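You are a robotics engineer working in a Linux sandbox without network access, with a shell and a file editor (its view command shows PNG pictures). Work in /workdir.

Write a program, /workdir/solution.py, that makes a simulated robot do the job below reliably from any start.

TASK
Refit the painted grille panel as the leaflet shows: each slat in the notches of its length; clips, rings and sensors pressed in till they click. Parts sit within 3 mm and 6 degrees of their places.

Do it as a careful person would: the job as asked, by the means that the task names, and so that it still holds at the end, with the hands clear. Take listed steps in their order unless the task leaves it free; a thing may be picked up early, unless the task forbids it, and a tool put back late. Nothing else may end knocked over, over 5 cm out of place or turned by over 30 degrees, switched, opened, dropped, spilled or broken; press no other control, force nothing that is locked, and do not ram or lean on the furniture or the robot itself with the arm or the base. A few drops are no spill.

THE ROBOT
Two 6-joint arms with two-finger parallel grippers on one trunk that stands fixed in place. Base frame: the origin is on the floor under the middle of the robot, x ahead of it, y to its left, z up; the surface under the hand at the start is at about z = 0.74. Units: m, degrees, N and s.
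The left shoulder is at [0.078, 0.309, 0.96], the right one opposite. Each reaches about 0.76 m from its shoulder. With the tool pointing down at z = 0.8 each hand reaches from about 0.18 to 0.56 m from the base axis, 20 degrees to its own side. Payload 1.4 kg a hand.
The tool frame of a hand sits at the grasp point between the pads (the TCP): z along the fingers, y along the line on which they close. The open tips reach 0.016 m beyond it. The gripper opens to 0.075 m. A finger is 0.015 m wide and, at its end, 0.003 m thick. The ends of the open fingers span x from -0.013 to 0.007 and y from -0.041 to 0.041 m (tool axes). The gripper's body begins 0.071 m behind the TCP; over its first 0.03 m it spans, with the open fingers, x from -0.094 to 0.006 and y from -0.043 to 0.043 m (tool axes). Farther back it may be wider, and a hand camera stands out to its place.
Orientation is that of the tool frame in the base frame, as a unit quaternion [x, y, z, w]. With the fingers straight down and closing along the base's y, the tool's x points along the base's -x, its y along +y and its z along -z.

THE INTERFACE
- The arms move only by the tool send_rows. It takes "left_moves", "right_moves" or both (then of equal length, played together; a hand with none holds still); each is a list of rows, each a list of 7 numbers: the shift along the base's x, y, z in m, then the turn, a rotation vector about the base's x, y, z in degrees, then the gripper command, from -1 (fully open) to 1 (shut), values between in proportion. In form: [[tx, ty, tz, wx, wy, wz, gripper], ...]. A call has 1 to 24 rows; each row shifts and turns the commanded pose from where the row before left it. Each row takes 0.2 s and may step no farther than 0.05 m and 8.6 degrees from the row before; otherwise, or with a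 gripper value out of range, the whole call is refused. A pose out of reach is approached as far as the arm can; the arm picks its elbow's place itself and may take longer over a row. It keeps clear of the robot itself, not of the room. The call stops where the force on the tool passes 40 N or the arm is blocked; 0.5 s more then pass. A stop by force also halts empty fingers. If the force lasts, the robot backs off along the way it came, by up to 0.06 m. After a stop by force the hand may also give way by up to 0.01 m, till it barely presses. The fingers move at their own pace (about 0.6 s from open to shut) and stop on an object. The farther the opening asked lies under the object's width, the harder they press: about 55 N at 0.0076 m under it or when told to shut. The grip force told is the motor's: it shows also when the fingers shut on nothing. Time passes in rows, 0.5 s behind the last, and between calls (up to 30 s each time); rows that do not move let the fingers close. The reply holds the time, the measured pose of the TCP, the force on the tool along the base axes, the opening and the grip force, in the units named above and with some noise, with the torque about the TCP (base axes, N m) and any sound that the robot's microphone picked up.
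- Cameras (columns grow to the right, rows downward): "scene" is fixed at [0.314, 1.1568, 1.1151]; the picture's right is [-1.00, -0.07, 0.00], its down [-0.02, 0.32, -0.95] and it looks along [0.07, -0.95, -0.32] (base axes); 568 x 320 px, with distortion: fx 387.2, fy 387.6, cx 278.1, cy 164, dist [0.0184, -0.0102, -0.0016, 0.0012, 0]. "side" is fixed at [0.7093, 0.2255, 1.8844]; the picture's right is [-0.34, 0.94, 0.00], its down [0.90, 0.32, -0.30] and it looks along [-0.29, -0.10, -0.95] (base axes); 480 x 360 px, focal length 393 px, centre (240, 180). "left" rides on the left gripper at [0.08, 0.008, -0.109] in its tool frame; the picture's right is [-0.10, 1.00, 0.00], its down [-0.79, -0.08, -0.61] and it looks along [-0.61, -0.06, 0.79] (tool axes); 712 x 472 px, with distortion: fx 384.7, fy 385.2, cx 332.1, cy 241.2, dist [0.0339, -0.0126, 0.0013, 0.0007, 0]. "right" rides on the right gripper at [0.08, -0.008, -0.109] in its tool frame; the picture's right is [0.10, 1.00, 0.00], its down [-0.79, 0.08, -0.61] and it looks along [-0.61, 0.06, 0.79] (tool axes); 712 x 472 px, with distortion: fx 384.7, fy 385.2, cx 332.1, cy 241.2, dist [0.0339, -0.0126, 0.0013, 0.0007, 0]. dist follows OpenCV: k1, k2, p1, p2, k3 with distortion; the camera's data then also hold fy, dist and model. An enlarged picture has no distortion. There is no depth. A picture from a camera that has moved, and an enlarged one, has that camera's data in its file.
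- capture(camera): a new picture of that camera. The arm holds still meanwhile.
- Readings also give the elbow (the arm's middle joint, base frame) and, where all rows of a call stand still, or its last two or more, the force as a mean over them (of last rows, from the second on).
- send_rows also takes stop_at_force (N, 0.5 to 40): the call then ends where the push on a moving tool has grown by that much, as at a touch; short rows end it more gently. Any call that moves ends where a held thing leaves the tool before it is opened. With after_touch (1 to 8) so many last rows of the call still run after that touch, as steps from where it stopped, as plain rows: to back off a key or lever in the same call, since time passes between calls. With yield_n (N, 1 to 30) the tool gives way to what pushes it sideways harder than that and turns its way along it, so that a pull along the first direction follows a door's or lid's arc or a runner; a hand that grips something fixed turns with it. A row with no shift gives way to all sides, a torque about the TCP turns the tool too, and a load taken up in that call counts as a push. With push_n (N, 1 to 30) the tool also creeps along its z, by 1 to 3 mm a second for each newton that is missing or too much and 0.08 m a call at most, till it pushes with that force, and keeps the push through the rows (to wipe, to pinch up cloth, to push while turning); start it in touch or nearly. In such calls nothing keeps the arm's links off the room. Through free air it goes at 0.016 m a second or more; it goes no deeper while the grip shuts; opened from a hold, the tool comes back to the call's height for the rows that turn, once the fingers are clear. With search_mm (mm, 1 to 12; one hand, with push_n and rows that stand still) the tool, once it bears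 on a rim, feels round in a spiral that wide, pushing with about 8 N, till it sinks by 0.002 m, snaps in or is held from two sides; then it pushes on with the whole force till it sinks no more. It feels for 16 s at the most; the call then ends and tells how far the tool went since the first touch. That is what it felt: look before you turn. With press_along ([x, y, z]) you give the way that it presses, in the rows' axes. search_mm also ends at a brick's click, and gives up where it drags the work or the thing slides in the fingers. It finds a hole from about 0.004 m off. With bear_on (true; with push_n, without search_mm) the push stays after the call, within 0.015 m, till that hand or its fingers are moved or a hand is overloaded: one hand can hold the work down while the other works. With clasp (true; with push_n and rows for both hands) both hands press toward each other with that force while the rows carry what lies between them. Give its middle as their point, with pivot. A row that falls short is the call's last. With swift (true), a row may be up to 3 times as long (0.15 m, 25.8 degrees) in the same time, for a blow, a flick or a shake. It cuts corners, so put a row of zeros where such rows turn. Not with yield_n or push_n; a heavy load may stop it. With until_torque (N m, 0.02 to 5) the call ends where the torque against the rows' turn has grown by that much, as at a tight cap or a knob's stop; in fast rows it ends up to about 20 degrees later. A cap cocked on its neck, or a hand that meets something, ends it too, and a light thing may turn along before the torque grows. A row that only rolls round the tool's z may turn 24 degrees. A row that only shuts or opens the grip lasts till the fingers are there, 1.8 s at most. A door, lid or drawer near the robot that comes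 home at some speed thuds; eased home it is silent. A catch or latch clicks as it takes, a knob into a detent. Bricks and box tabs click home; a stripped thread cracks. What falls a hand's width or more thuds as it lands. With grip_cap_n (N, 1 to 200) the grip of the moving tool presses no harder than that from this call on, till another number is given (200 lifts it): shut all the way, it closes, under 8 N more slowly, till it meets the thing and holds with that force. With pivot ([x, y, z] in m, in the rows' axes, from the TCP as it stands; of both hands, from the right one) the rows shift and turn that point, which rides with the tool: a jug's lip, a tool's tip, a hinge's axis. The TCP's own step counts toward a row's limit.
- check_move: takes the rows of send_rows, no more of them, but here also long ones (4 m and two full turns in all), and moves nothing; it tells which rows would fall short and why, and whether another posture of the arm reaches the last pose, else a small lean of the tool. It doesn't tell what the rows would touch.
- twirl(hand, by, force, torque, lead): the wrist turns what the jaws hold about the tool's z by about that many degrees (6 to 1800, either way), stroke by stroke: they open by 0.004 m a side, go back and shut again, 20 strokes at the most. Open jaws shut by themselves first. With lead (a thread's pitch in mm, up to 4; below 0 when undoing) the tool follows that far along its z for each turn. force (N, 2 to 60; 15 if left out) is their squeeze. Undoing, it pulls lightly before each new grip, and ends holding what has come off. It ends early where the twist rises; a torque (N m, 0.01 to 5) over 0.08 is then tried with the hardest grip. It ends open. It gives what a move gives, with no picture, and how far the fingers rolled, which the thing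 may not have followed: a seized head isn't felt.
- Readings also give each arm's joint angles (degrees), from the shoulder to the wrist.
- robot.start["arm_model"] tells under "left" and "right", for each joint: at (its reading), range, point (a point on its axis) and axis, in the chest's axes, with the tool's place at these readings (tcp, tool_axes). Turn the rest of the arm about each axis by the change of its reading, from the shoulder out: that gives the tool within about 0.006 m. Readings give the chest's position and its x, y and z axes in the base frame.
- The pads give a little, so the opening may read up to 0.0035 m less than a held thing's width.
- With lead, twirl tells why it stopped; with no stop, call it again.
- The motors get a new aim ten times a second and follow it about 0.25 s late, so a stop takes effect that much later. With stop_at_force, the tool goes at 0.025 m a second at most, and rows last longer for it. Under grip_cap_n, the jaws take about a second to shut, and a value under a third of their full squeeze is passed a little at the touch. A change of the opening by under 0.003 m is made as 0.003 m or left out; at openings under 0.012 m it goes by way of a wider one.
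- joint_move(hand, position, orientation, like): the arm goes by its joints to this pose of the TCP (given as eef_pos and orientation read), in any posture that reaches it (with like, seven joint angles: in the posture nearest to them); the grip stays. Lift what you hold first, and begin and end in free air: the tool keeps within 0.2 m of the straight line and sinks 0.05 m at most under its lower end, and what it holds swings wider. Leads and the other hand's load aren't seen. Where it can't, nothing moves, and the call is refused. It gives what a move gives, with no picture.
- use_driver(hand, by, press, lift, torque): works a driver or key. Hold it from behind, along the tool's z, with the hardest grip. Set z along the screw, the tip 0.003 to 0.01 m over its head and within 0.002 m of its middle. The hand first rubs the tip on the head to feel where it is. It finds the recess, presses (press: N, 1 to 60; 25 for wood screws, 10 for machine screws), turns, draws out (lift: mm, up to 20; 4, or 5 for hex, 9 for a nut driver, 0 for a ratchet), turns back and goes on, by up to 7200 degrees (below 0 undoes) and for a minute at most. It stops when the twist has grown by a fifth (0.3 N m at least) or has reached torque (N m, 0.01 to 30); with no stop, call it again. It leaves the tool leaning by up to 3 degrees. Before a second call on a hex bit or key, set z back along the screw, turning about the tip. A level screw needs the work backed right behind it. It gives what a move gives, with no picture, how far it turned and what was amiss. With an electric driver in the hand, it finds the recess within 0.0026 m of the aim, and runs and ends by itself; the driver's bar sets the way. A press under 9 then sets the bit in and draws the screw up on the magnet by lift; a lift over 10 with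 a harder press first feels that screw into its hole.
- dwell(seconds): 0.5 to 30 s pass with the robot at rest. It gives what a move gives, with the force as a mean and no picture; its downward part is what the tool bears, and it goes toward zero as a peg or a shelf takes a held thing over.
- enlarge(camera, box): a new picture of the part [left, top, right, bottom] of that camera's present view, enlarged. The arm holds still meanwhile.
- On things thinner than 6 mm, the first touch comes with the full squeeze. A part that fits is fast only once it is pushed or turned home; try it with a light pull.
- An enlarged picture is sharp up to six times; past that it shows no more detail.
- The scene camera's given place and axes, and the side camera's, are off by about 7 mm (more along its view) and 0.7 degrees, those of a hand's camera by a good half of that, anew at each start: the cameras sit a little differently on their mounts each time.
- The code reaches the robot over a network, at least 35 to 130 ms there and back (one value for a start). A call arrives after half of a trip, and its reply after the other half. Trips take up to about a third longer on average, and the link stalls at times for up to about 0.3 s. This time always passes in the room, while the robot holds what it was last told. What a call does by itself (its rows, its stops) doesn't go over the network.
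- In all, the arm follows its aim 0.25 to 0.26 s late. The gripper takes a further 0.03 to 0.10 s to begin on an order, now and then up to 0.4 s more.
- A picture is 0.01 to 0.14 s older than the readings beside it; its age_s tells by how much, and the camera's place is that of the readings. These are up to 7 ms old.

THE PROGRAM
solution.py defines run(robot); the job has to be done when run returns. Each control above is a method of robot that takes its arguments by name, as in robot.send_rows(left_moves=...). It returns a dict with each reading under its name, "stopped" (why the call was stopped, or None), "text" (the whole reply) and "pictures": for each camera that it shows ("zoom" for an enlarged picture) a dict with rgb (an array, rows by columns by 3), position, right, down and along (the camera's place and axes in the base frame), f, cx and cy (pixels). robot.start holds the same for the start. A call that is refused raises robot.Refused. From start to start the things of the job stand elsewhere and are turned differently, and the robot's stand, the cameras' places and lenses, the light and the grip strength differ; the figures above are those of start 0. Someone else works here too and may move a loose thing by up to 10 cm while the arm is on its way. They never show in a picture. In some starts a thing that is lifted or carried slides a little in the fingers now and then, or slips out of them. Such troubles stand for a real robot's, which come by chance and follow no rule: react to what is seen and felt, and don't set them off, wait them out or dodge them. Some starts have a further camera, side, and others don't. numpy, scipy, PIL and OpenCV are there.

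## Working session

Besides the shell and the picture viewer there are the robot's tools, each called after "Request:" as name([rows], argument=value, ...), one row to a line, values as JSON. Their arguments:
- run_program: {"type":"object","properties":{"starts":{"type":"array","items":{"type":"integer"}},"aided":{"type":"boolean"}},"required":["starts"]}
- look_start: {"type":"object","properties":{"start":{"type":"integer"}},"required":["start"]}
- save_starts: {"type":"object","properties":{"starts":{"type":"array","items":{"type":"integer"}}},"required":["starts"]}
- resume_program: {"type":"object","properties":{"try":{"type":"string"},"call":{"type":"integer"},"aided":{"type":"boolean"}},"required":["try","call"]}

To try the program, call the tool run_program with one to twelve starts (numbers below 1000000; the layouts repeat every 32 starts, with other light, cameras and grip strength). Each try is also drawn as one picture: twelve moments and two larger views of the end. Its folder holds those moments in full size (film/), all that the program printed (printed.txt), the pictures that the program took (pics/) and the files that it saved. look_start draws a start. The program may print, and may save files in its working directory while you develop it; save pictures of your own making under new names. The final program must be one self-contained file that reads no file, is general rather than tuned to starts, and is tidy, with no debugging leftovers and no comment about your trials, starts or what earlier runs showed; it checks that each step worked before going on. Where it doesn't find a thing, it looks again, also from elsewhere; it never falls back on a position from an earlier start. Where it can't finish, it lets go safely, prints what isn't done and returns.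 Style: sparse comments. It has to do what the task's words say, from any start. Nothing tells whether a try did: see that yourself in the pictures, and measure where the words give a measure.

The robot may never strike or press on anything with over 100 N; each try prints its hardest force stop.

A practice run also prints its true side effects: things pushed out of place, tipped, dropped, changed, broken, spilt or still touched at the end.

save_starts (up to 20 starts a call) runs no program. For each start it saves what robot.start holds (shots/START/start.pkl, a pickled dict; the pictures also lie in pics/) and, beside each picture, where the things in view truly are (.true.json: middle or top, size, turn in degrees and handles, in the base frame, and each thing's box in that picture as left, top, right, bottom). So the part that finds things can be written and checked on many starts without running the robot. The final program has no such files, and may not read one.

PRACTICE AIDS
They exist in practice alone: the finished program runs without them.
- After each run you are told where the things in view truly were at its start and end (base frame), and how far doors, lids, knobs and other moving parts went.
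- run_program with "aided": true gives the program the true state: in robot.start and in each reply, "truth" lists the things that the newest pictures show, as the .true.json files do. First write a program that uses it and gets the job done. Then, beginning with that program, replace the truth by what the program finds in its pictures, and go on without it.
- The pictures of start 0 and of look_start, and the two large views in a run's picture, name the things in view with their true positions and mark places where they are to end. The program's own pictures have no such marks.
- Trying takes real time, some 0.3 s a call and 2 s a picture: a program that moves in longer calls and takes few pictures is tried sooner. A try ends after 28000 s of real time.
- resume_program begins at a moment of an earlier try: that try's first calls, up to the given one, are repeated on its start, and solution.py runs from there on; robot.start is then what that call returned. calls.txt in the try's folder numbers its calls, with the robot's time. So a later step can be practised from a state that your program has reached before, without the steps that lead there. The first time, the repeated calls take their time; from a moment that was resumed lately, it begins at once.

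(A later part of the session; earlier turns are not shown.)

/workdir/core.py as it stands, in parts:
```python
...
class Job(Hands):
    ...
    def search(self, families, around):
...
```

View /workdir/tmp/a.png

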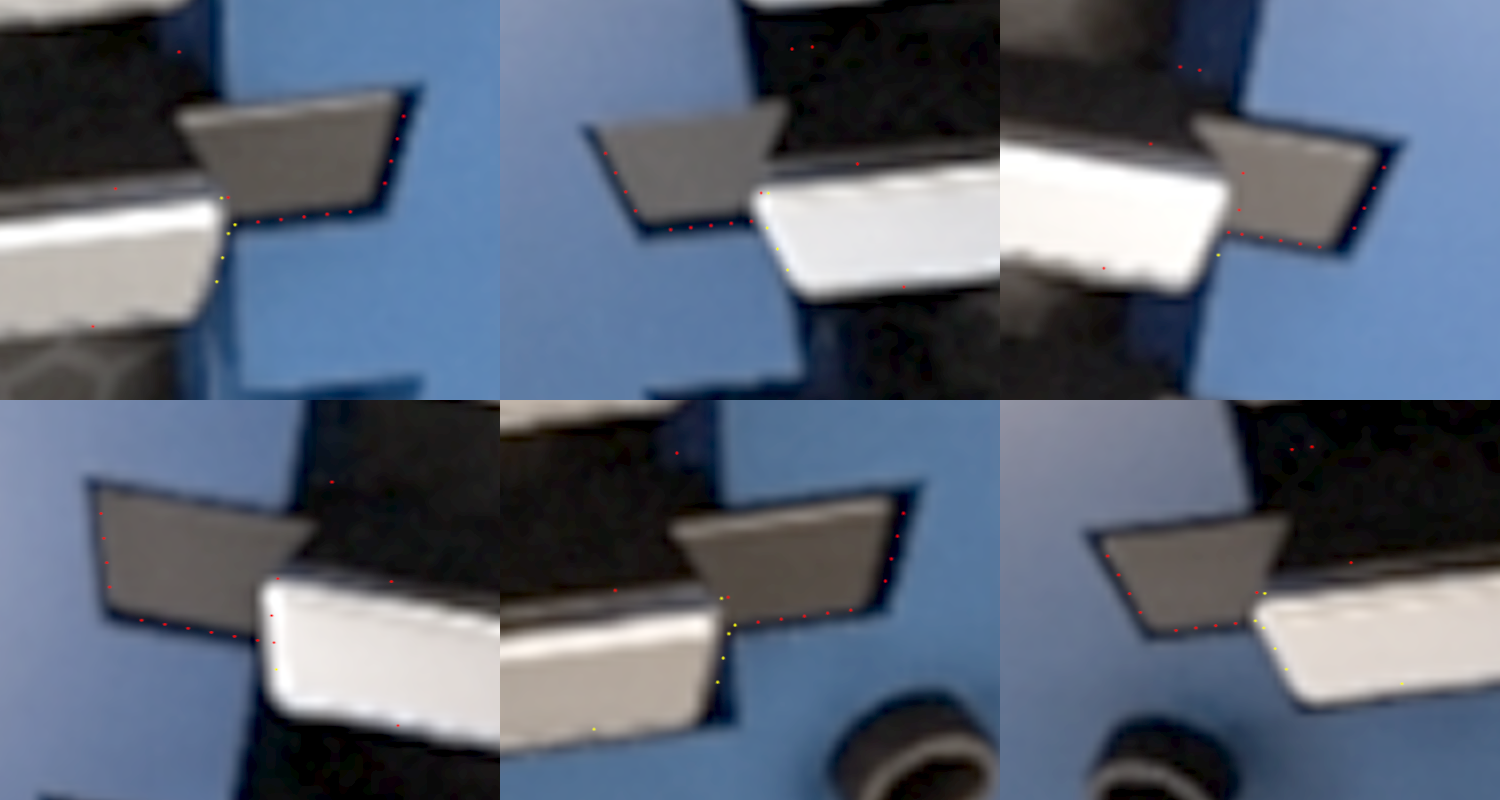

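```bash
cd /workdir && python3 - <<'E'
import re,glob
for f in sorted(glob.glob('runs/013_start*/log.txt')):
    kind=None; L=open(f).read().splitlines()
    for i,l in enumerate(L):
        m=re.search(r'take \w+ (.*) cost',l)
        if m: kind=m[1]
        if '] hold' in l:
            s=re.sub(r'np.float64|array|[\(\)\[\],]','',l); s=re.sub(r' +',' ',s)
            t=re.sub(r' +',' ',L[i+1+('SLID' in L[i+1])].split('truth-est')[-1])
            print(f[14],kind[-9:],s,'|',t)
E
grep -h "SITS" runs/013_start*/log.txt | grep -E "clip|ring|sensor" | sed -E 's/ +/ /g' | cut -c1-120
```

```text
0 long slat 62 121s hold 0.88 56 -1.2 0.3 -0. 0.3 0.1 -0.5 0.89 83 -1.5 -0.4 5.9 0.8 7.7 0.3 width 9.2 |  [-3.6 0.5 0.4] z 0.776 tilt 0 est 0.8 yaw -1.0
0 gest slat 77 146s hold 0.82 54 0.2 -0.2 0.2 -0. -0.1 -0.3 0.84 67 0.1 0.1 2.9 0.8 4.9 -0.5 width 9.2 |  [-2. 1.3 1. ] z 0.775 tilt 0 est 0.1 yaw 0.1
0 gest slat 80 154s hold 0.73 37 -0.1 0.3 0. 0.1 0. -0.3 0.85 44 -0.5 -0.5 6.3 1.7 7.9 0.5 width 9.2 |  [-3.1 0.2 1. ] z 0.793 tilt 2 est 2.8 yaw -0.7
0 long slat 101 185s hold 0.94 65 -0.5 0.3 0. 0.2 -0. -0.3 0.95 65 -0.5 0.3 -0.2 0.5 -0.2 -0.2 width 9.2 |  [-3.6 0.7 -0.1] z 0.774 tilt 1 est 0.1 yaw -0.3
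0 long slat 103 188s hold 0.66 38 0.1 -0.1 0. 0.1 -0. -0. 0.7 39 -0.5 -0.4 3.3 -0. 1.3 0.1 width 9.2 |  [-3.8 -0. 1.7] z 0.793 tilt 3 est 2.4 yaw -0.5
0 hort slat 121 218s hold 0.89 63 -0.4 -0.1 0.2 0.4 -0.2 0.1 0.89 66 -0.6 -0.2 0.5 0.6 -0.8 0.1 width 9.2 |  [-1.9 2.1 1.2] z 0.775 tilt 3 est 2.0 yaw -0.6
0 hort slat 124 225s hold 0.64 37 -0. 0.3 0.1 0. -0. -0.3 0.84 39 -2.3 -0.2 4.5 1.4 2.7 -0. width 9.2 |  [-3.8 0.7 1.5] z 0.793 tilt 3 est 2.8 yaw -0.9
0 test slat 142 255s hold 0.8 56 0.2 0.3 0. 0.1 0. -0.8 0.89 65 1.2 0.2 1.4 0.6 -0.2 -0.7 width 9.2 |  [-4.1 2.7 0. ] z 0.774 tilt 0 est 0.5 yaw -0.3
0 test slat 144 258s hold 0.56 36 -0.9 0.1 -0. 0.1 0. 0.2 0.73 43 -3. -0.5 4.4 1.4 -0.6 0.2 width 9.2 |  [-3.4 3.2 -0.7] z 0.79 tilt 0 est 2.6 yaw -1.1
0 side trim 179 316s hold 0.36 64 0.8 -0.7 -0. 0.1 -0.1 0.1 0.74 59 -3.3 -0.3 0.2 0.2 -0.7 -0.1 width 17.0 |  [-6.2 1.5 1. ] z 0.77 tilt 1 est 0.7 yaw -0.1
0 side trim 181 320s hold 0.83 59 0. 0. 0. -0. 0. -0.1 0.81 60 -0.1 0.1 0.2 0.2 -0. -0.3 width 17.0 |  [-4. 0.7 3.1] z 0.796 tilt 2 est 1.6 yaw -0.9
0 side trim 200 351s hold 0.8 61 -0.8 0. -0.3 0. -0.2 -0. 0.79 62 -0.3 0. -1.2 -0.1 0. 0.1 width 17.0 |  [0.2 0.9 2.6] z 0.771 tilt 1 est 0.7 yaw 0.0
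0 side trim 202 357s hold 0.76 61 0.1 -0.1 -0. -0. 0.1 -0.1 0.78 62 0.5 0.1 -2.2 -0.5 -0.9 -0.2 width 17.0 |  [-4.6 0.5 2.3] z 0.796 tilt 1 est 1.3 yaw -1.0
0 push clip 227 401s hold 0.99 46 -0.8 -0. -0.1 -0.4 -0.8 0.6 0.99 46 -0.8 -0. 0. -0.4 -0.9 0.7 width 17.3 |  [ 3.5 -0.5 1. ] z 0.772 tilt 90 est 90.1 yaw 
0 push clip 230 408s hold 0.88 45 -0. -0. 0.1 -0.1 0. 0.1 0.9 46 -0.2 -0.1 0.3 -0.2 0. 0.4 width 17.3 |  [0.7 1.9 2.5] z 0.79 tilt 0 est 0.5 yaw 
0 push clip 232 409s hold 0.87 46 0.1 -0.1 -0.1 -0. 0.1 0.1 0.87 46 0.2 -0.1 -0.4 -0.1 -0. 0.2 width 17.3 |  [0.4 2.3 2.9] z 0.797 tilt 0 est 0.6 yaw 
0 push clip 259 457s hold 0.93 44 -0.7 -0.4 -1.6 0.5 -0.9 -0.8 0.93 45 -0.3 -0.4 -2.2 0.6 -1.2 -0.9 width 17.0 |  [-1.1 -1.7 0.7] z 0.774 tilt 89 est 88.9 yaw 
0 push clip 261 462s hold 0.85 44 -0.2 0.3 0. -0.1 -0.3 0. 0.83 44 -0.2 0.3 -0. -0. -0.7 -0.1 width 16.5 |  [-1.2 1.4 2.6] z 0.8 tilt 5 est 1.1 yaw 
1 hort slat 64 119s hold 0.84 54 -0.6 0.2 0.1 0.4 -0. -0.4 0.86 54 -0.7 -0.1 2.4 1.4 5.5 0.3 width 9.2 |  [ 2.2 -7.7 -0.1] z 0.774 tilt 0 est 1.3 yaw -1.2
1 hort slat 66 123s hold 0.69 33 -0.1 0. -0. 0. 0. 0. 0.83 32 0.6 0.4 -3.1 0.8 3.2 0.5 width 9.2 |  [ -0.3 -12.1 2.3] z 0.795 tilt 3 est 2.4 yaw -1.4
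1 long slat 87 158s hold 0.86 49 -0.7 0. 0.1 0.4 -0. -0.3 0.86 49 -1. -0.3 2.7 0.2 1.3 -0.1 width 9.5 |  [-4.2 -6.2 -0.3] z 0.775 tilt 2 est 2.1 yaw -1.7
1 long slat 89 161s hold 0.65 29 -0. 0.1 0. 0. -0. -0. 0.71 35 2.6 0.5 -1.9 -0.4 3.8 1. width 9.5 |  [ -0.4 -12.3 2.8] z 0.79 tilt 2 est 2.1 yaw -1.5
1 gest slat 110 193s hold 0.67 50 0.3 0. 0.3 0.1 -0.2 -0.1 0.85 50 -0.1 -0.1 3.1 -0.3 0.4 -0.1 width 9.5 |  [ 1.9 -8.6 0.6] z 0.775 tilt 0 est 0.8 yaw -1.0
1 test slat 144 263s hold 0.87 54 -0.1 0.3 0. 0.1 0.1 -0.2 0.86 54 0. -0. 1.8 0.9 5.4 0.5 width 9.5 |  [-3.6 -8. 1.5] z 0.774 tilt 1 est 2.2 yaw -1.4
1 test slat 146 267s hold 0.72 30 -0.6 -0. -0. 0.1 0. -0.4 0.74 32 0.2 0.1 -0.3 0.2 2.1 -0.1 width 9.5 |  [-0.7 -9.8 1.2] z 0.792 tilt 1 est 2.7 yaw -1.7
1 side trim 231 455s hold 0.76 67 -0.1 -0.1 -0.1 -0.2 -0.4 -0.3 0.79 67 -0.6 -0.1 0.7 -0.2 -0.7 -0.3 width 16.7 |  [ -6. -10.6 5.8] z 0.771 tilt 0 est 0.6 yaw -1.3
1 side trim 233 458s hold 0.88 66 -0. -0. -0.1 0. -0. -0.1 0.85 76 0.3 0. -1.8 1.6 -0.9 -0.7 width 16.7 |  [ -2.6 -10.1 4.7] z 0.794 tilt 2 est 1.8 yaw -1.7
1 side trim 253 491s hold 0.69 63 -0.1 -0.4 -0.4 -0.1 -0.2 -0.7 0.74 63 0.4 -0.1 -1.7 -0.1 -0.2 -0.8 width 16.7 |  [ 6.4 -12.6 3.2] z 0.77 tilt 0 est 0.6 yaw -1.2
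1 side trim 255 494s hold 0.77 63 -0. 0. -0. -0. -0.1 0.1 0.85 63 -0. 0. -0.3 -0.4 -0.3 0.3 width 16.7 |  [ 1.2 -10.2 6.1] z 0.794 tilt 2 est 1.7 yaw -0.9
1 push clip 273 526s hold 0.99 48 -0.1 -0.1 -0.7 -0. -0.4 0. 0.98 48 0.1 -0.2 -0.9 -0. -0.5 0. width 17.4 |  [-6. -5.3 2.7] z 0.771 tilt 90 est 91.4 yaw 
1 push clip 275 531s hold 0.86 48 -0.1 0. 0.2 -0. -0.2 0.1 0.9 47 -0.4 -0. 0.6 -0.1 -0.1 0.1 width 17.4 |  [ 0.6 -9.4 5.1] z 0.799 tilt 1 est 0.8 yaw 
1 push clip 295 565s hold 0.79 29 -0.1 0.1 0.6 0. -0.4 0.1 0.79 29 -0.2 0.1 0.8 0. -0.5 0.1 width 17.6 |  [-10.1 -12.8 8.3] z 0.773 tilt 90 est 90.8 yaw 
1 push clip 297 570s hold 0.75 29 -0.1 -0. 0.1 -0. -0.2 -0. 0.79 29 -0.1 0. 0.2 0. -0.2 0.1 width 17.6 |  [-3.4 -5.7 4.7] z 0.773 tilt 90 est 89.7 yaw 
1 push clip 309 584s hold 0.93 54 1.1 -0.1 -0. -0.2 0.9 0.3 0.89 54 1.4 -0.2 -0.5 -0.2 1. 0.3 width 17.4 |  [-2.9 -5.7 2.7] z 0.774 tilt 90 est 90.5 yaw 
1 push clip 311 590s hold 0.87 54 -0.2 0. 0.3 0. -0. -0. 0.91 54 -0.6 0.1 0.9 0. -0.1 -0.1 width 17.4 |  [ 5.2 -9.4 5. ] z 0.797 tilt 1 est 0.9 yaw 
1 push clip 316 611s hold 0.68 51 -0.3 0. -0.9 -0.1 0.2 0.2 0.72 53 1.3 -0.3 -3.2 -0.5 0.3 0.7 width 17.4 |  [ 3. -8.7 5.3] z 0.79 tilt 8 est 3.3 yaw 
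1 push clip 318 613s hold 0.84 54 0.4 -0.1 -0.6 -0.1 0.4 0.1 0.95 53 0.4 -0. 0.2 -0.1 4.9 0.1 width 17.4 |  [ 4.5 -8.6 5.1] z 0.792 tilt 6 est 1.5 yaw 
1 push clip 345 655s hold 0.93 17 -0.5 0.1 -0.3 -0. -0.2 -0. 0.93 17 -0.6 0.1 -0.1 -0.1 -0.9 -0.1 width 17.6 |  [ -6. -11.3 7. ] z 0.772 tilt 90 est 91.8 yaw 
1 push clip 347 660s hold 0.93 18 0. 0. -0.1 -0. -0. -0. 0.93 18 -0. -0. 0.1 -0. -0.2 -0. width 17.6 |  [ 5.2 -6.2 2.3] z 0.768 tilt 89 est 89.7 yaw 
1 push clip 361 681s hold 0.89 53 2. 0.3 -0.8 -0.1 1.4 0.1 0.87 53 2.3 0.3 -1.4 -0.1 1.5 0.2 width 17.4 |  [ 4.1 -7.1 3.1] z 0.774 tilt 90 est 91.6 yaw 
1 push clip 363 686s hold 0.86 53 0.2 0.1 -0.3 0. 0.2 -0.1 0.86 53 0.5 0.2 -0.7 0.1 0.2 -0.2 width 17.4 |  [ 8.9 -11.9 7. ] z 0.798 tilt 1 est 1.4 yaw 
1 push clip 371 704s hold 0.3 49 0.6 -0.4 0.2 0.1 0.3 -0.1 0.48 43 1. -0.4 -4.8 0.7 -19.3 -0.5 width 17.4 |  [ 2.3 -12. 9.6] z 0.798 tilt 38 est 1.1 yaw 
1 push clip 377 715s hold 0.2 52 -0.3 0.1 0.1 -0. -0.4 0.1 0.44 47 -1.3 0.5 -0.1 -0. 25.9 0.5 width 17.4 |  [ 5. -12.3 10.5] z 0.803 tilt 64 est 26.5 yaw 
2 hort slat 63 115s hold 0.89 61 -0.2 -0. 0. -0.4 0. -0.2 0.93 66 0.3 -0.4 3.5 -0.5 3.9 0.2 width 9.5 |  [-12.8 5.6 0.3] z 0.776 tilt 0 est 1.0 yaw 1.8
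2 hort slat 65 118s hold 0.55 40 -0. -0.1 -0. 0. 0. 0. 0.76 31 -1.1 -0.3 0.4 -0.1 -2.6 0.2 width 9.5 |  [-10.8 9.2 -1.9] z 0.792 tilt 3 est 5.0 yaw 2.0
2 gest slat 83 146s hold 0.92 74 -0.1 0.3 0.3 0.1 -0.2 -0.3 0.92 73 -0.3 0.3 1.2 0. -0.4 -0.3 width 9.5 |  [-12.5 7.8 0.3] z 0.774 tilt 2 est 0.6 yaw 0.7
2 gest slat 85 149s hold 0.42 45 0.1 0.1 0. -0. 0. -0. 0.66 35 -1.5 -0.1 -3.2 -1.2 -3.8 0.8 width 9.5 |  [-10.5 10.8 -6.5] z 0.794 tilt 3 est 6.1 yaw 1.2
2 gest slat 87 150s hold 0.49 32 0. -0. 0. 0. -0. -0.1 0.65 31 0.4 -0.1 -0.9 -0.6 -3.5 0.7 width 9.5 |  [-10.2 10.7 -6.1] z 0.782 tilt 2 est 2.9 yaw 1.4
2 test slat 107 180s hold 0.87 73 0.3 0.2 -0.1 -0.1 0.1 -0.4 0.89 65 -0. -0.2 3.8 -0.6 5.5 0. width 9.5 |  [-6.8 6.6 0.4] z 0.774 tilt 0 est 0.2 yaw 0.8
2 test slat 110 187s hold 0.8 44 0.2 0.2 -0. -0. 0. -0.2 0.78 40 -0.8 0.3 0.7 -0.3 -2.1 -0.3 width 9.2 |  [-8.7 9.8 1.4] z 0.794 tilt 2 est 2.3 yaw 1.3
2 long slat 131 218s hold 0.87 64 0.2 0.2 -0. 0.1 0.1 -0.6 0.88 84 -0.2 -0.2 3.9 0.4 5.5 -0.2 width 9.5 |  [-4.6 7.4 -0.2] z 0.775 tilt 1 est 0.4 yaw 1.7
2 long slat 134 225s hold 0.71 40 0.1 0.1 -0. -0.1 0. -0.1 0.84 28 -2. 0.2 -0. -1. -2.3 -0.4 width 9.2 |  [-9.4 10.9 2.2] z 0.796 tilt 3 est 2.3 yaw 1.3
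2 side trim 153 253s hold 0.35 69 -0.7 0.1 -0.1 0. -0.1 0.1 0.84 61 -1.4 0.1 -2.2 0.3 0.4 -0.4 width 17.2 |  [-17.5 10.3 -1.1] z 0.77 tilt 1 est 0.7 yaw 0.5
2 side trim 155 258s hold 0.73 63 -0.1 -0.2 0. 0.1 -0.1 0.1 0.85 66 -1. -0.3 1.3 -0.1 -0.9 0.1 width 17.2 |  [-11.8 10.4 1. ] z 0.792 tilt 3 est 2.5 yaw 1.5
2 side trim 174 288s hold 0.7 40 -0.3 0.3 -0.1 0.2 0.1 0.6 0.71 40 0.1 0.1 -0.8 0.6 0.1 0.9 width 16.9 |  [ 3.9 12.7 -0.4] z 0.771 tilt 0 est 0.4 yaw 1.7
2 side trim 176 293s hold 0.78 41 -0. -0. 0. 0. 0. 0. 0.8 40 -0.2 -0. 0.4 0.2 0. 0.1 width 16.9 |  [-6.7 11.2 1.7] z 0.789 tilt 2 est 2.0 yaw 1.8
2 push clip 196 321s hold 0.83 24 2. -0.2 -1. -0.2 -0.6 -0.1 0.95 24 3.2 -0.4 -3.1 -0.5 1.5 -0.4 width 17.4 |  [ 1.9 14.3 2. ] z 0.774 tilt 90 est 85.7 yaw 
2 push clip 199 329s hold 0.74 24 0.2 -0. -0.2 -0. -0.1 -0. 0.9 24 1.4 -0.2 -2.3 -0.4 2.5 -0.3 width 17.4 |  [-6.5 9.1 -0.7] z 0.789 tilt 5 est 0.5 yaw 
2 push clip 225 380s hold 0.93 38 -0.4 -0. -1.9 0. -1.1 -0.1 0.91 38 -0.3 -0. -2.2 0. -1.2 -0.2 width 17.4 |  [-6.5 8.6 -1. ] z 0.773 tilt 90 est 90.9 yaw 
2 push clip 227 383s hold 0.91 38 0.1 -0. -0.2 0. -0.1 -0.1 0.91 38 0.3 0. -0.4 0. -0.2 -0.2 width 17.4 |  [-6.7 6.3 -2. ] z 0.771 tilt 89 est 89.9 yaw 
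2 push clip 242 405s hold 0.91 53 0.2 -0. -0.3 -0.2 -1.4 0.3 0.91 55 0.2 -0.1 -0.4 -0.3 -1.5 0.4 width 17.4 |  [-6.7 6.5 -0.2] z 0.773 tilt 90 est 89.5 yaw 
2 push clip 244 411s hold 0.84 54 -0. 0. 0.1 0.1 -0.3 -0.1 0.86 54 0.2 0.1 -0.2 0.2 -0.4 -0.3 width 17.4 |  [-10.1 9. 0.9] z 0.796 tilt 1 est 0.4 yaw 
2 push clip 266 436s hold 0.87 40 0.4 -0. -1.1 -0. 0.4 0. 0.9 39 0.6 -0. -1.3 0. 0.5 -0.1 width 17.6 |  [-4.9 7.9 -0.5] z 0.773 tilt 90 est 91.0 yaw 
2 push clip 268 440s hold 0.91 40 0.1 0. -0.2 0. 0.1 0. 0.93 39 0.3 0.1 -0.4 0. 0.2 -0.1 width 17.6 |  [-10.7 5.9 0.5] z 0.771 tilt 90 est 90.3 yaw 
2 push clip 279 453s hold 0.88 56 0.8 -0. -0.6 0.2 -1.4 -0.3 0.96 49 0.9 -0. -0.4 0.2 0.4 -0.2 width 17.4 |  [-10.8 6.4 0.8] z 0.772 tilt 90 est 89.6 yaw 
2 push clip 281 458s hold 0.86 55 -0.1 -0. 0.3 -0. -0.1 0. 0.86 55 -0.3 -0. 0.6 -0. -0.1 0. width 17.4 |  [-9.4 12.3 2.4] z 0.8 tilt 1 est 0.5 yaw 
2 push clip 306 504s hold 0.9 21 -0.7 -0. -0.5 0.1 1.4 0.1 0.95 23 1.5 -0.4 -4. -0.3 7.6 -0.3 width 17.4 |  [-3.7 14.1 1.4] z 0.772 tilt 90 est 92.9 yaw 
2 push clip 308 508s hold 0.89 21 0.1 0. -0.2 0. -0. 0. 0.9 24 -0.3 0. 0.4 0. -1.4 0. width 17.4 |  [-7.1 6.8 1.6] z 0.772 tilt 88 est 90.3 yaw 
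2 fog light 391 694s hold 0.75 99 0.2 -0.1 -1.1 -0.1 -1. 0. 0.76 99 0.2 -0.1 -1.2 -0. -1.1 0. width 46.4 |  [-15. 10.2 2. ] z 0.78 tilt 0 est 1.7 yaw 
2 fog light 393 697s hold 0.6 99 -0.1 -0.1 0.2 0.1 -0. -0. 0.6 99 -0.2 -0.1 0.3 0.1 -0. -0.1 width 46.4 |  [-15.1 10.8 4. ] z 0.796 tilt 2 est 0.3 yaw 
2 fog light 409 718s hold 0.77 101 -0.6 -0.2 -0.6 -0.2 -0.8 0.1 0.77 101 -0.6 -0.2 -0.6 -0.2 -0.8 0.1 width 46.4 |  [-13.4 12.7 2.2] z 0.779 tilt 0 est 1.3 yaw 
2 fog light 411 721s hold 0.51 101 0.6 -0. -0.7 0.1 0.4 -0. 0.5 101 0.9 0. -1.2 0.1 0.5 -0.1 width 46.4 |  [-5.4 12.4 2.3] z 0.799 tilt 2 est 0.7 yaw 
2 ight ring 426 755s hold 0.75 156 1.3 -0.1 -0.3 -0.1 -0.1 -0. 0.75 156 1.3 -0.1 -0.3 -0.1 -0.1 0. width 56.8 |  [-17.2 10.3 2.5] z 0.77 tilt 0 est 1.0 yaw 
2 ight ring 428 757s hold 0.79 153 -0.1 0. 0. -0. -0.2 -0. 0.79 153 -0.1 0. 0. -0.1 -0.2 -0. width 56.8 |  [-13.9 12.1 2.8] z 0.795 tilt 1 est 0.5 yaw 
2 ight ring 456 810s hold 0.64 114 -0.7 0.1 0.6 -0. 0.1 0. 0.65 114 -0.7 0.1 0.6 -0. 0. 0. width 56.3 |  [-4.9 15.7 1.3] z 0.767 tilt 0 est 0.3 yaw 
2 ight ring 458 813s hold 0.82 115 0. -0. 0.1 0. 0.1 -0. 0.83 115 -0. -0.1 0.1 0. 0.1 -0. width 56.3 |  [-5.5 12.7 2.1] z 0.797 tilt 0 est 0.5 yaw 
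2 ng sensor 490 880s hold 0.89 71 0.1 -0. -0.7 0.2 -0.5 -0.1 0.89 72 0.1 -0. -0.8 0.3 -0.6 -0.1 width 20.5 |  [-18.9 9.6 2.4] z 0.775 tilt 0 est 0.6 yaw 
2 ng sensor 492 883s hold 0.65 72 0. -0. -0.1 0.1 0. -0. 0.66 72 -0. -0. -0. 0.1 -0.1 -0. width 20.5 |  [-13. 9.6 2.8] z 0.791 tilt 1 est 0.4 yaw 
2 ng sensor 513 909s hold 0.83 77 -1.4 -0. 0.2 -0.2 0.3 0.2 0.86 75 -0.4 0. -2. -0.2 -1.6 0.1 width 20.2 |  [-21.8 12.9 4.5] z 0.779 tilt 0 est 0.3 yaw 
2 ng sensor 515 914s hold 0.87 77 0.1 0. -0.3 0.1 -0.7 -0.1 0.87 76 0.2 0. -0.5 0.2 -0.8 -0.1 width 20.2 |  [-6.2 9.6 1.6] z 0.79 tilt 0 est 0.6 yaw 
3 hort slat 64 121s hold 0.73 47 0.6 -0.2 0.1 -0. -0.1 0.1 0.71 48 0.7 -0.4 3.6 -0.6 6.4 0.4 width 9.4 |  [-0.6 2.1 -1.4] z 0.775 tilt 1 est 1.1 yaw -0.0
3 hort slat 66 124s hold 0.4 24 0.1 0.2 0. 0.1 -0. -0.1 0.81 22 -2.2 0.2 1.7 0.5 -0.7 -0.4 width 9.4 |  [-1.1 4.7 -0.3] z 0.794 tilt 2 est 3.0 yaw -0.3
3 long slat 88 156s hold 0.69 45 0.8 0.2 0.2 0.5 -0.1 -0. 0.81 50 0.3 0.2 1.2 0.9 -0.8 -0.1 width 9.4 |  [-1.6 4.6 -2.2] z 0.775 tilt 1 est 1.2 yaw -0.2
3 long slat 90 159s hold 0.66 28 0. 0.1 0. 0.1 -0. -0.1 0.84 29 -0.6 -0.1 1.4 0.7 -0.6 -0.1 width 9.4 |  [-1.8 3.5 -1.5] z 0.793 tilt 2 est 2.4 yaw -0.6
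3 gest slat 119 205s hold 0.86 48 0. 0.2 0.1 0.5 -0. 0.2 0.91 53 -0.3 -0.3 3. 0.9 5.2 0.9 width 9.4 |  [ 2.3 1.5 -2.4] z 0.775 tilt 0 est 0.5 yaw -0.6
3 gest slat 121 209s hold 0.63 25 -0.2 0.2 0. 0.1 0. -0.2 0.71 30 0.3 0.5 -2.3 0.9 3.6 0.4 width 9.4 |  [-0.8 2.5 -1.9] z 0.793 tilt 2 est 2.6 yaw -0.1
3 test slat 148 257s hold 0.84 86 0.1 0. 0. 0.4 0.1 -0.1 0.85 74 0.3 -0.3 2.8 0.8 2.5 0.2 width 9.4 |  [ 0. 3.8 -0.9] z 0.775 tilt 0 est 0.8 yaw -0.6
3 test slat 150 262s hold 0.73 51 0.8 -0.2 0. 0.1 0. 0.4 0.67 57 2.5 -0.1 0.5 -0.4 3.3 0.4 width 9.4 |  [-0.1 3.7 -0.9] z 0.792 tilt 3 est 2.2 yaw 0.4
3 side trim 171 299s hold 0.85 62 -1.6 -0.2 -0.3 -0.1 -0.2 0.5 0.89 62 -1.2 -0.2 -1.3 -0.6 -0. 0.8 width 17.2 |  [-0.4 1. -3. ] z 0.768 tilt 0 est 0.2 yaw -1.0
3 side trim 173 303s hold 0.75 62 0. -0.2 -0. -0. -0. -0.2 0.79 59 -0.3 -0. 0.5 0.3 -0.4 -0.7 width 16.9 |  [-1.2 2. -0.5] z 0.793 tilt 2 est 2.6 yaw 0.1
3 side trim 192 335s hold 0.34 56 0.5 -0.4 0. 0. 0. -0.1 0.84 54 -1.9 -0.2 -1.5 -0.4 0.3 0.4 width 17.2 |  [-1.7 4.6 -0.1] z 0.77 tilt 8 est 7.8 yaw 0.6
3 side trim 194 339s hold 0.71 53 0.1 -0. -0.1 0.1 0. 0. 0.9 54 1.2 0.1 -2.1 0.4 0.4 -0.3 width 16.9 |  [-1.8 3. 0.4] z 0.793 tilt 2 est 2.3 yaw -0.3
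3 push clip 212 368s hold 0.97 47 0.3 -0.1 -0. 0. -0.1 -0. 0.97 47 0.4 -0.1 -0.1 0. -0.1 -0. width 17.9 |  [ 2.5 2.3 -1.8] z 0.772 tilt 90 est 90.4 yaw 
3 push clip 214 372s hold 0.8 50 -0.2 0. 0.2 -0. -0.9 0. 0.84 55 -0. 0. -0.2 -0.1 -1.9 0.1 width 17.9 |  [ 1.7 3.7 -0.9] z 0.799 tilt 1 est 0.4 yaw 
3 push clip 241 408s hold 0.1 56 0.5 0.2 -0.2 -0.1 -0.7 0.1 0.16 50 -4.8 0.1 -1. 0.1 -1.2 -0.1 width 19.5 |  [ 1.6 6.4 -2.2] z 0.772 tilt 90 est 88.9 yaw 
3 push clip 243 414s hold 0.23 56 -1.1 -0.2 -0.3 0. -0.3 -0. 0.5 50 -8.7 -0.4 -1.4 -0.4 -1.3 0.5 width 19.5 |  [-0.6 5. -6.2] z 0.803 tilt 31 est 1.2 yaw 
3 push clip 245 416s hold 0.16 52 0.3 -0. 0.3 0. 0.3 -0. 0.31 49 1.7 0. 2.9 -0.4 4.3 0.5 width 19.5 |  [-1. 3.5 -5.3] z 0.789 tilt 31 est 0.1 yaw 
3 push clip 253 439s hold 0.22 53 1. -0. 0.4 -0. 0.1 0. 0.27 52 -0.3 -0.3 3.7 0.2 -1.1 -0.2 width 19.5 |  [-1.9 3.9 -3.8] z 0.789 tilt 32 est 1.9 yaw 
3 push clip 261 462s hold 0.23 52 1.1 0. 0.4 0.1 0.3 -0.1 0.31 45 1.7 0.1 -1.4 -0.2 3.4 0.2 width 19.5 |  [-1.1 4.2 -2.8] z 0.793 tilt 33 est 0.8 yaw 
3 push clip 290 518s hold 0.94 19 0.2 -0.1 -0.7 0. -0.7 0. 0.99 19 0.8 -0.1 -2. 0. 1.7 0. width 17.9 |  [ 0.6 1.3 -1.5] z 0.771 tilt 90 est 87.9 yaw 
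3 push clip 293 527s hold 0.82 15 0. 0. -0.1 0. -0.1 0. 0.88 15 1. 0. -2.1 0.1 3.6 0.1 width 17.9 |  [0.9 0.9 0.5] z 0.797 tilt 3 est 0.4 yaw 
3 push clip 317 577s hold 0.56 23 -0.8 -0.1 -0.4 -0.1 3. -0.1 0.66 24 0. 0.4 -1.8 0.4 8.1 0.4 width 17.9 |  [ 1.4 3.6 -1.3] z 0.77 tilt 90 est 89.7 yaw 
3 push clip 319 583s hold 0.82 19 -0.6 0.1 0.5 0. 0.3 0. 0.94 22 -1.3 0. 2.8 0.1 6.8 0.1 width 17.9 |  [-3.4 0.5 -2.5] z 0.771 tilt 91 est 90.8 yaw 
3 push clip 335 605s hold 0.91 55 0.3 -0.1 0.8 0.1 0.6 -0.1 0.91 55 0.1 -0.1 1. 0.1 0.6 -0.1 width 17.7 |  [-0.9 2.1 -2. ] z 0.774 tilt 90 est 90.0 yaw 
3 push clip 337 611s hold 0.92 55 -0.2 0. 0.4 -0. 0.1 0. 0.9 55 -0.5 0. 0.9 -0. 0. 0. width 17.7 |  [ 2.5 2.5 -1.1] z 0.797 tilt 1 est 0.5 yaw 
3 push clip 363 664s hold 0.87 41 -0.4 -0. 0. -0. -1.2 0. 0.87 41 -0.4 -0. 0.1 -0. -1.4 0. width 17.9 |  [ 1.5 2. -2.2] z 0.773 tilt 90 est 91.0 yaw 
3 push clip 365 668s hold 0.85 41 -0. -0. 0. 0. -0.1 0. 0.87 41 -0.1 -0. 0.1 0. -0.2 -0. width 17.9 |  [ 0.8 2.2 -3. ] z 0.772 tilt 89 est 89.8 yaw 
3 push clip 379 690s hold 0.87 54 1. 0.3 -0.4 -0.1 -0.4 0.2 0.87 54 1.2 0.3 -0.6 -0.2 -0.4 0.2 width 17.9 |  [ 1.5 1.6 -2.5] z 0.773 tilt 90 est 91.3 yaw 
3 push clip 381 694s hold 0.85 54 0. 0. 0.1 0.1 0.1 -0.1 0.85 54 0. 0. 0.1 0.1 0.2 -0.2 width 17.9 |  [ 4.8 -0.6 -0.4] z 0.799 tilt 1 est 0.6 yaw 
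3 fog light 405 726s hold 0.76 101 -1.6 -0.1 0.1 0.2 -0.8 -0.1 0.77 101 -1.6 -0.1 0.1 0.2 -0.8 -0.1 width 46.8 |  [-0.6 2.1 -1.6] z 0.78 tilt 1 est 1.0 yaw 
3 fog light 407 728s hold 0.6 101 0.1 -0.1 0. 0.1 0.1 -0.1 0.6 101 0. -0.1 0. 0.2 0.1 -0.1 width 46.8 |  [ 1. 2.3 -0.1] z 0.796 tilt 2 est 0.7 yaw 
3 fog light 423 761s hold 0.72 94 -1.3 -0.1 -1. 0.3 -1.1 -0.2 0.72 94 -1.3 -0.1 -1. 0.3 -1.1 -0.2 width 47.1 |  [-1.7 1.6 -1.8] z 0.781 tilt 0 est 1.9 yaw 
3 fog light 425 764s hold 0.48 91 0.5 0.1 -0.5 -0.1 0.4 0. 0.48 91 0.7 0.2 -0.8 -0.1 0.6 0. width 47.1 |  [-1.7 1.4 -1. ] z 0.795 tilt 2 est 0.8 yaw 
3 ight ring 444 808s hold 0.25 156 -0.4 0.2 -0.3 -0.6 0.4 -0. 0.73 146 -4. -0.1 0.1 0.2 -0.2 0. width 56.4 |  [0.8 0.9 0.7] z 0.772 tilt 0 est 0.7 yaw 
3 ight ring 447 816s hold 0.8 146 -0.1 0.1 0.2 0. -0.1 -0. 0.8 146 -0.1 0.1 0.2 0. -0.1 -0. width 56.4 |  [1.1 0.2 0.3] z 0.796 tilt 1 est 0.5 yaw 
3 ight ring 487 884s hold 0.7 97 -1.5 -0.1 0.2 0. 0.4 -0.1 0.7 97 -1.6 -0.1 0.3 0. 0.4 -0.1 width 56.9 |  [ 2.5 0.1 -0.8] z 0.769 tilt 0 est 0.4 yaw 
3 ight ring 489 887s hold 0.85 97 -0.2 0. 0.2 0. -0.1 -0. 0.85 97 -0.2 0. 0.3 0. -0.1 -0. width 56.9 |  [ 0.3 1.1 -1.2] z 0.795 tilt 0 est 0.4 yaw 
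3 ng sensor 509 917s hold 0.89 56 0.2 -0.1 0.2 0. -0.2 0. 0.89 56 0.2 -0.1 0.2 -0.1 -0.2 0. width 21.1 |  [ 1.1 3.6 -1.5] z 0.775 tilt 0 est 0.4 yaw 
3 ng sensor 511 920s hold 0.66 56 0. 0.1 -0.1 -0. 0. -0. 0.65 56 0. 0.1 -0.1 -0.3 -0. -0. width 21.1 |  [-2. 1.8 -0.2] z 0.793 tilt 0 est 0.1 yaw 
3 ng sensor 534 959s hold 0.89 52 0.5 0. -0.3 -0.4 -0. -0. 0.91 52 0.6 0. -0.4 -0.4 -0. -0. width 21.1 |  [ 2.6 3.2 -3.1] z 0.775 tilt 0 est 0.8 yaw 
3 ng sensor 536 964s hold 0.62 52 0. -0. -0.1 -0. -0.2 -0. 0.87 34 2.4 0.5 -2. 1. -21.9 0.5 width 21.1 |  [ 0.8 2.2 -1.6] z 0.788 tilt 0 est 0.7 yaw 
[242 436s] SITS push clip 0.9 35 1.0 0.96 off 2.4 [ 0. -0.1 2.4 0.1 0.1 -0. ] True
[248 441s] SITS push clip 0.89 31 1.0 0.71 off 1.5 [ 0. -0.1 1.4 -0.2 -0.4 0. ] True
[271 497s] SITS push clip 0.88 38 1.0 0.93 off 1.7 [ 0.1 0.3 1.6 0.6 0.1 -0. ] True
[277 502s] SITS push clip 0.87 37 1.0 0.7 off 1.9 [ 0. 0.2 1.8 0.6 -0.2 -0. ] True
[282 549s] SITS push clip 0.93 39 1.0 0.75 off 1.9 [ 0.2 -0.3 1.6 -1.6 -0.5 -0. ] True
[288 554s] SITS push clip 0.95 38 1.0 0.47 off 1.2 [-0.3 0. 0.3 -2.1 -0.4 0. ] False
[329 633s] SITS push clip 0.93 34 1.0 0.98 off 1.5 [ 0. 0. 1.4 0.3 -0.5 -0. ] True
[335 638s] SITS push clip 0.93 33 1.0 0.61 off 1.3 [ 0. -0.2 1.2 -0.4 -0.2 0. ] True
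[208 358s] SITS push clip 0.81 35 1.0 0.96 off 1.1 [ 0.3 0.2 1. 0.2 -0.7 -0. ] True
[213 362s] SITS push clip 0.86 33 1.0 0.72 off 1.2 [ 0.2 0.2 1.1 0.3 -0.5 0. ] True
[253 422s] SITS push clip 0.96 32 1.0 0.88 off 1.5 [ 0.2 -0.3 1.3 -0.5 -0.8 0. ] True
[258 426s] SITS push clip 0.93 31 1.0 0.69 off 1.4 [ 0.1 -0. 1.4 0.1 -0.4 -0. ] True
[290 482s] SITS push clip 0.94 38 1.0 0.84 off 0.6 [-0.3 0.5 -0. 0.2 0.4 -0. ] True
[296 487s] SITS push clip 0.8 39 1.0 0.73 off 0.8 [-0.2 0.2 0.4 1.6 0.3 -0. ] True
[438 788s] SITS fog light ring 0.76 147 0.85 0.94 off 2.3 [ 0.2 -0.1 1.7 1.1 -0. -0. ] True
[444 793s] SITS fog light ring 0.8 126 0.5 0.86 off 1.1 [ 0. -0.1 0.5 1. 0.1 -0. ] True
[468 848s] SITS fog light ring 0.82 142 1.0 0.97 off 1.1 [ 0. 0. 0.6 -0.7 0.7 -0. ] True
[474 853s] SITS fog light ring 0.78 130 1.0 0.9 off 0.9 [-0.1 0. 0.5 -0.5 0.6 0. ] True
[500 896s] SITS parking sensor 0.98 56 1.0 0.89 off 0.3 [ 0.2 -0.1 0.1 0. -0.1 -0. ] True
[505 900s] SITS parking sensor 0.99 54 1.0 0.64 off 0.2 [ 0.2 -0. 0. 0.3 -0.2 0. ] True
[522 926s] SITS parking sensor 0.97 56 1.0 0.86 off 1.8 [ 0.3 0.2 1.7 -0.1 -0.4 -0. ] True
[528 931s] SITS parking sensor 0.99 55 1.0 0.68 off 0.4 [ 0.1 0. 0.4 -0.2 -0.3 -0. ] True
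[223 387s] SITS push clip 0.8 34 1.0 0.48 off 2.1 [0.1 0.6 1.8 1.3 0.9 0. ] True
[229 392s] SITS push clip 0.76 35 1.0 0.16 off 0.6 [-0.2 0.5 0.2 1.6 0.9 0. ] True
[302 554s] SITS push clip 0.25 43 1.0 0.99 off 6.4 [-0.1 0.1 6.2 0.1 -1.1 0. ] True
[307 558s] SITS push clip 0.52 25 1.0 1.0 off 5.6 [-0.8 -0.5 5. 1.1 -1.6 -0. ] True
[348 646s] SITS push clip 0.93 33 1.0 0.91 off 2.4 [ 0.2 0.1 2.4 -0.2 -0.2 -0. ] True
[354 651s] SITS push clip 0.96 32 1.0 0.69 off 1.8 [ 0.1 0. 1.6 0.3 -1.1 0. ] True
[390 710s] SITS push clip 0.52 39 1.0 0.94 off 1.0 [ 0.2 0.4 0.9 0.2 -0.3 -0. ] True
[395 714s] SITS push clip 0.51 38 1.0 0.68 off 0.4 [ 0.1 0.3 0.2 -0. -0.6 -0. ] True
[457 847s] SITS fog light ring 0.75 148 1.0 0.93 off 2.2 [-0.1 0.2 1.8 0.4 0.5 -0. ] True
[463 852s] SITS fog light ring 0.72 128 0.6 0.87 off 0.9 [-0. -0.1 0.6 0.3 0.4 0. ] True
[497 905s] SITS fog light ring 0.59 81 1.0 0.33 off 5.7 [ 0.9 0.6 -5.1 -0.1 0.8 -0. ] False
[502 909s] SITS fog light ring 0.48 111 1.0 0.79 off 3.3 [-0.5 -0. -1.5 -2.9 1.5 -0. ] False
[520 945s] SITS parking sensor 0.99 57 1.0 0.87 off 0.9 [ 0.3 0.1 0.7 -0.2 -0.1 -0. ] True
[525 950s] SITS parking sensor 0.97 54 1.0 0.73 off 0.7 [ 0.3 -0.1 -0.5 0. 0. -0. ] True
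[546 983s] SITS parking sensor 0.95 56 1.0 0.87 off 2.1 [ 0.7 -1.7 0.8 0.1 0.5 -0. ] False
[552 988s] SITS parking sensor 0.61 53 1.0 0.57 off 5.1 [ 0.1 0.1 4.7 1.5 0.7 -0. ] False
```

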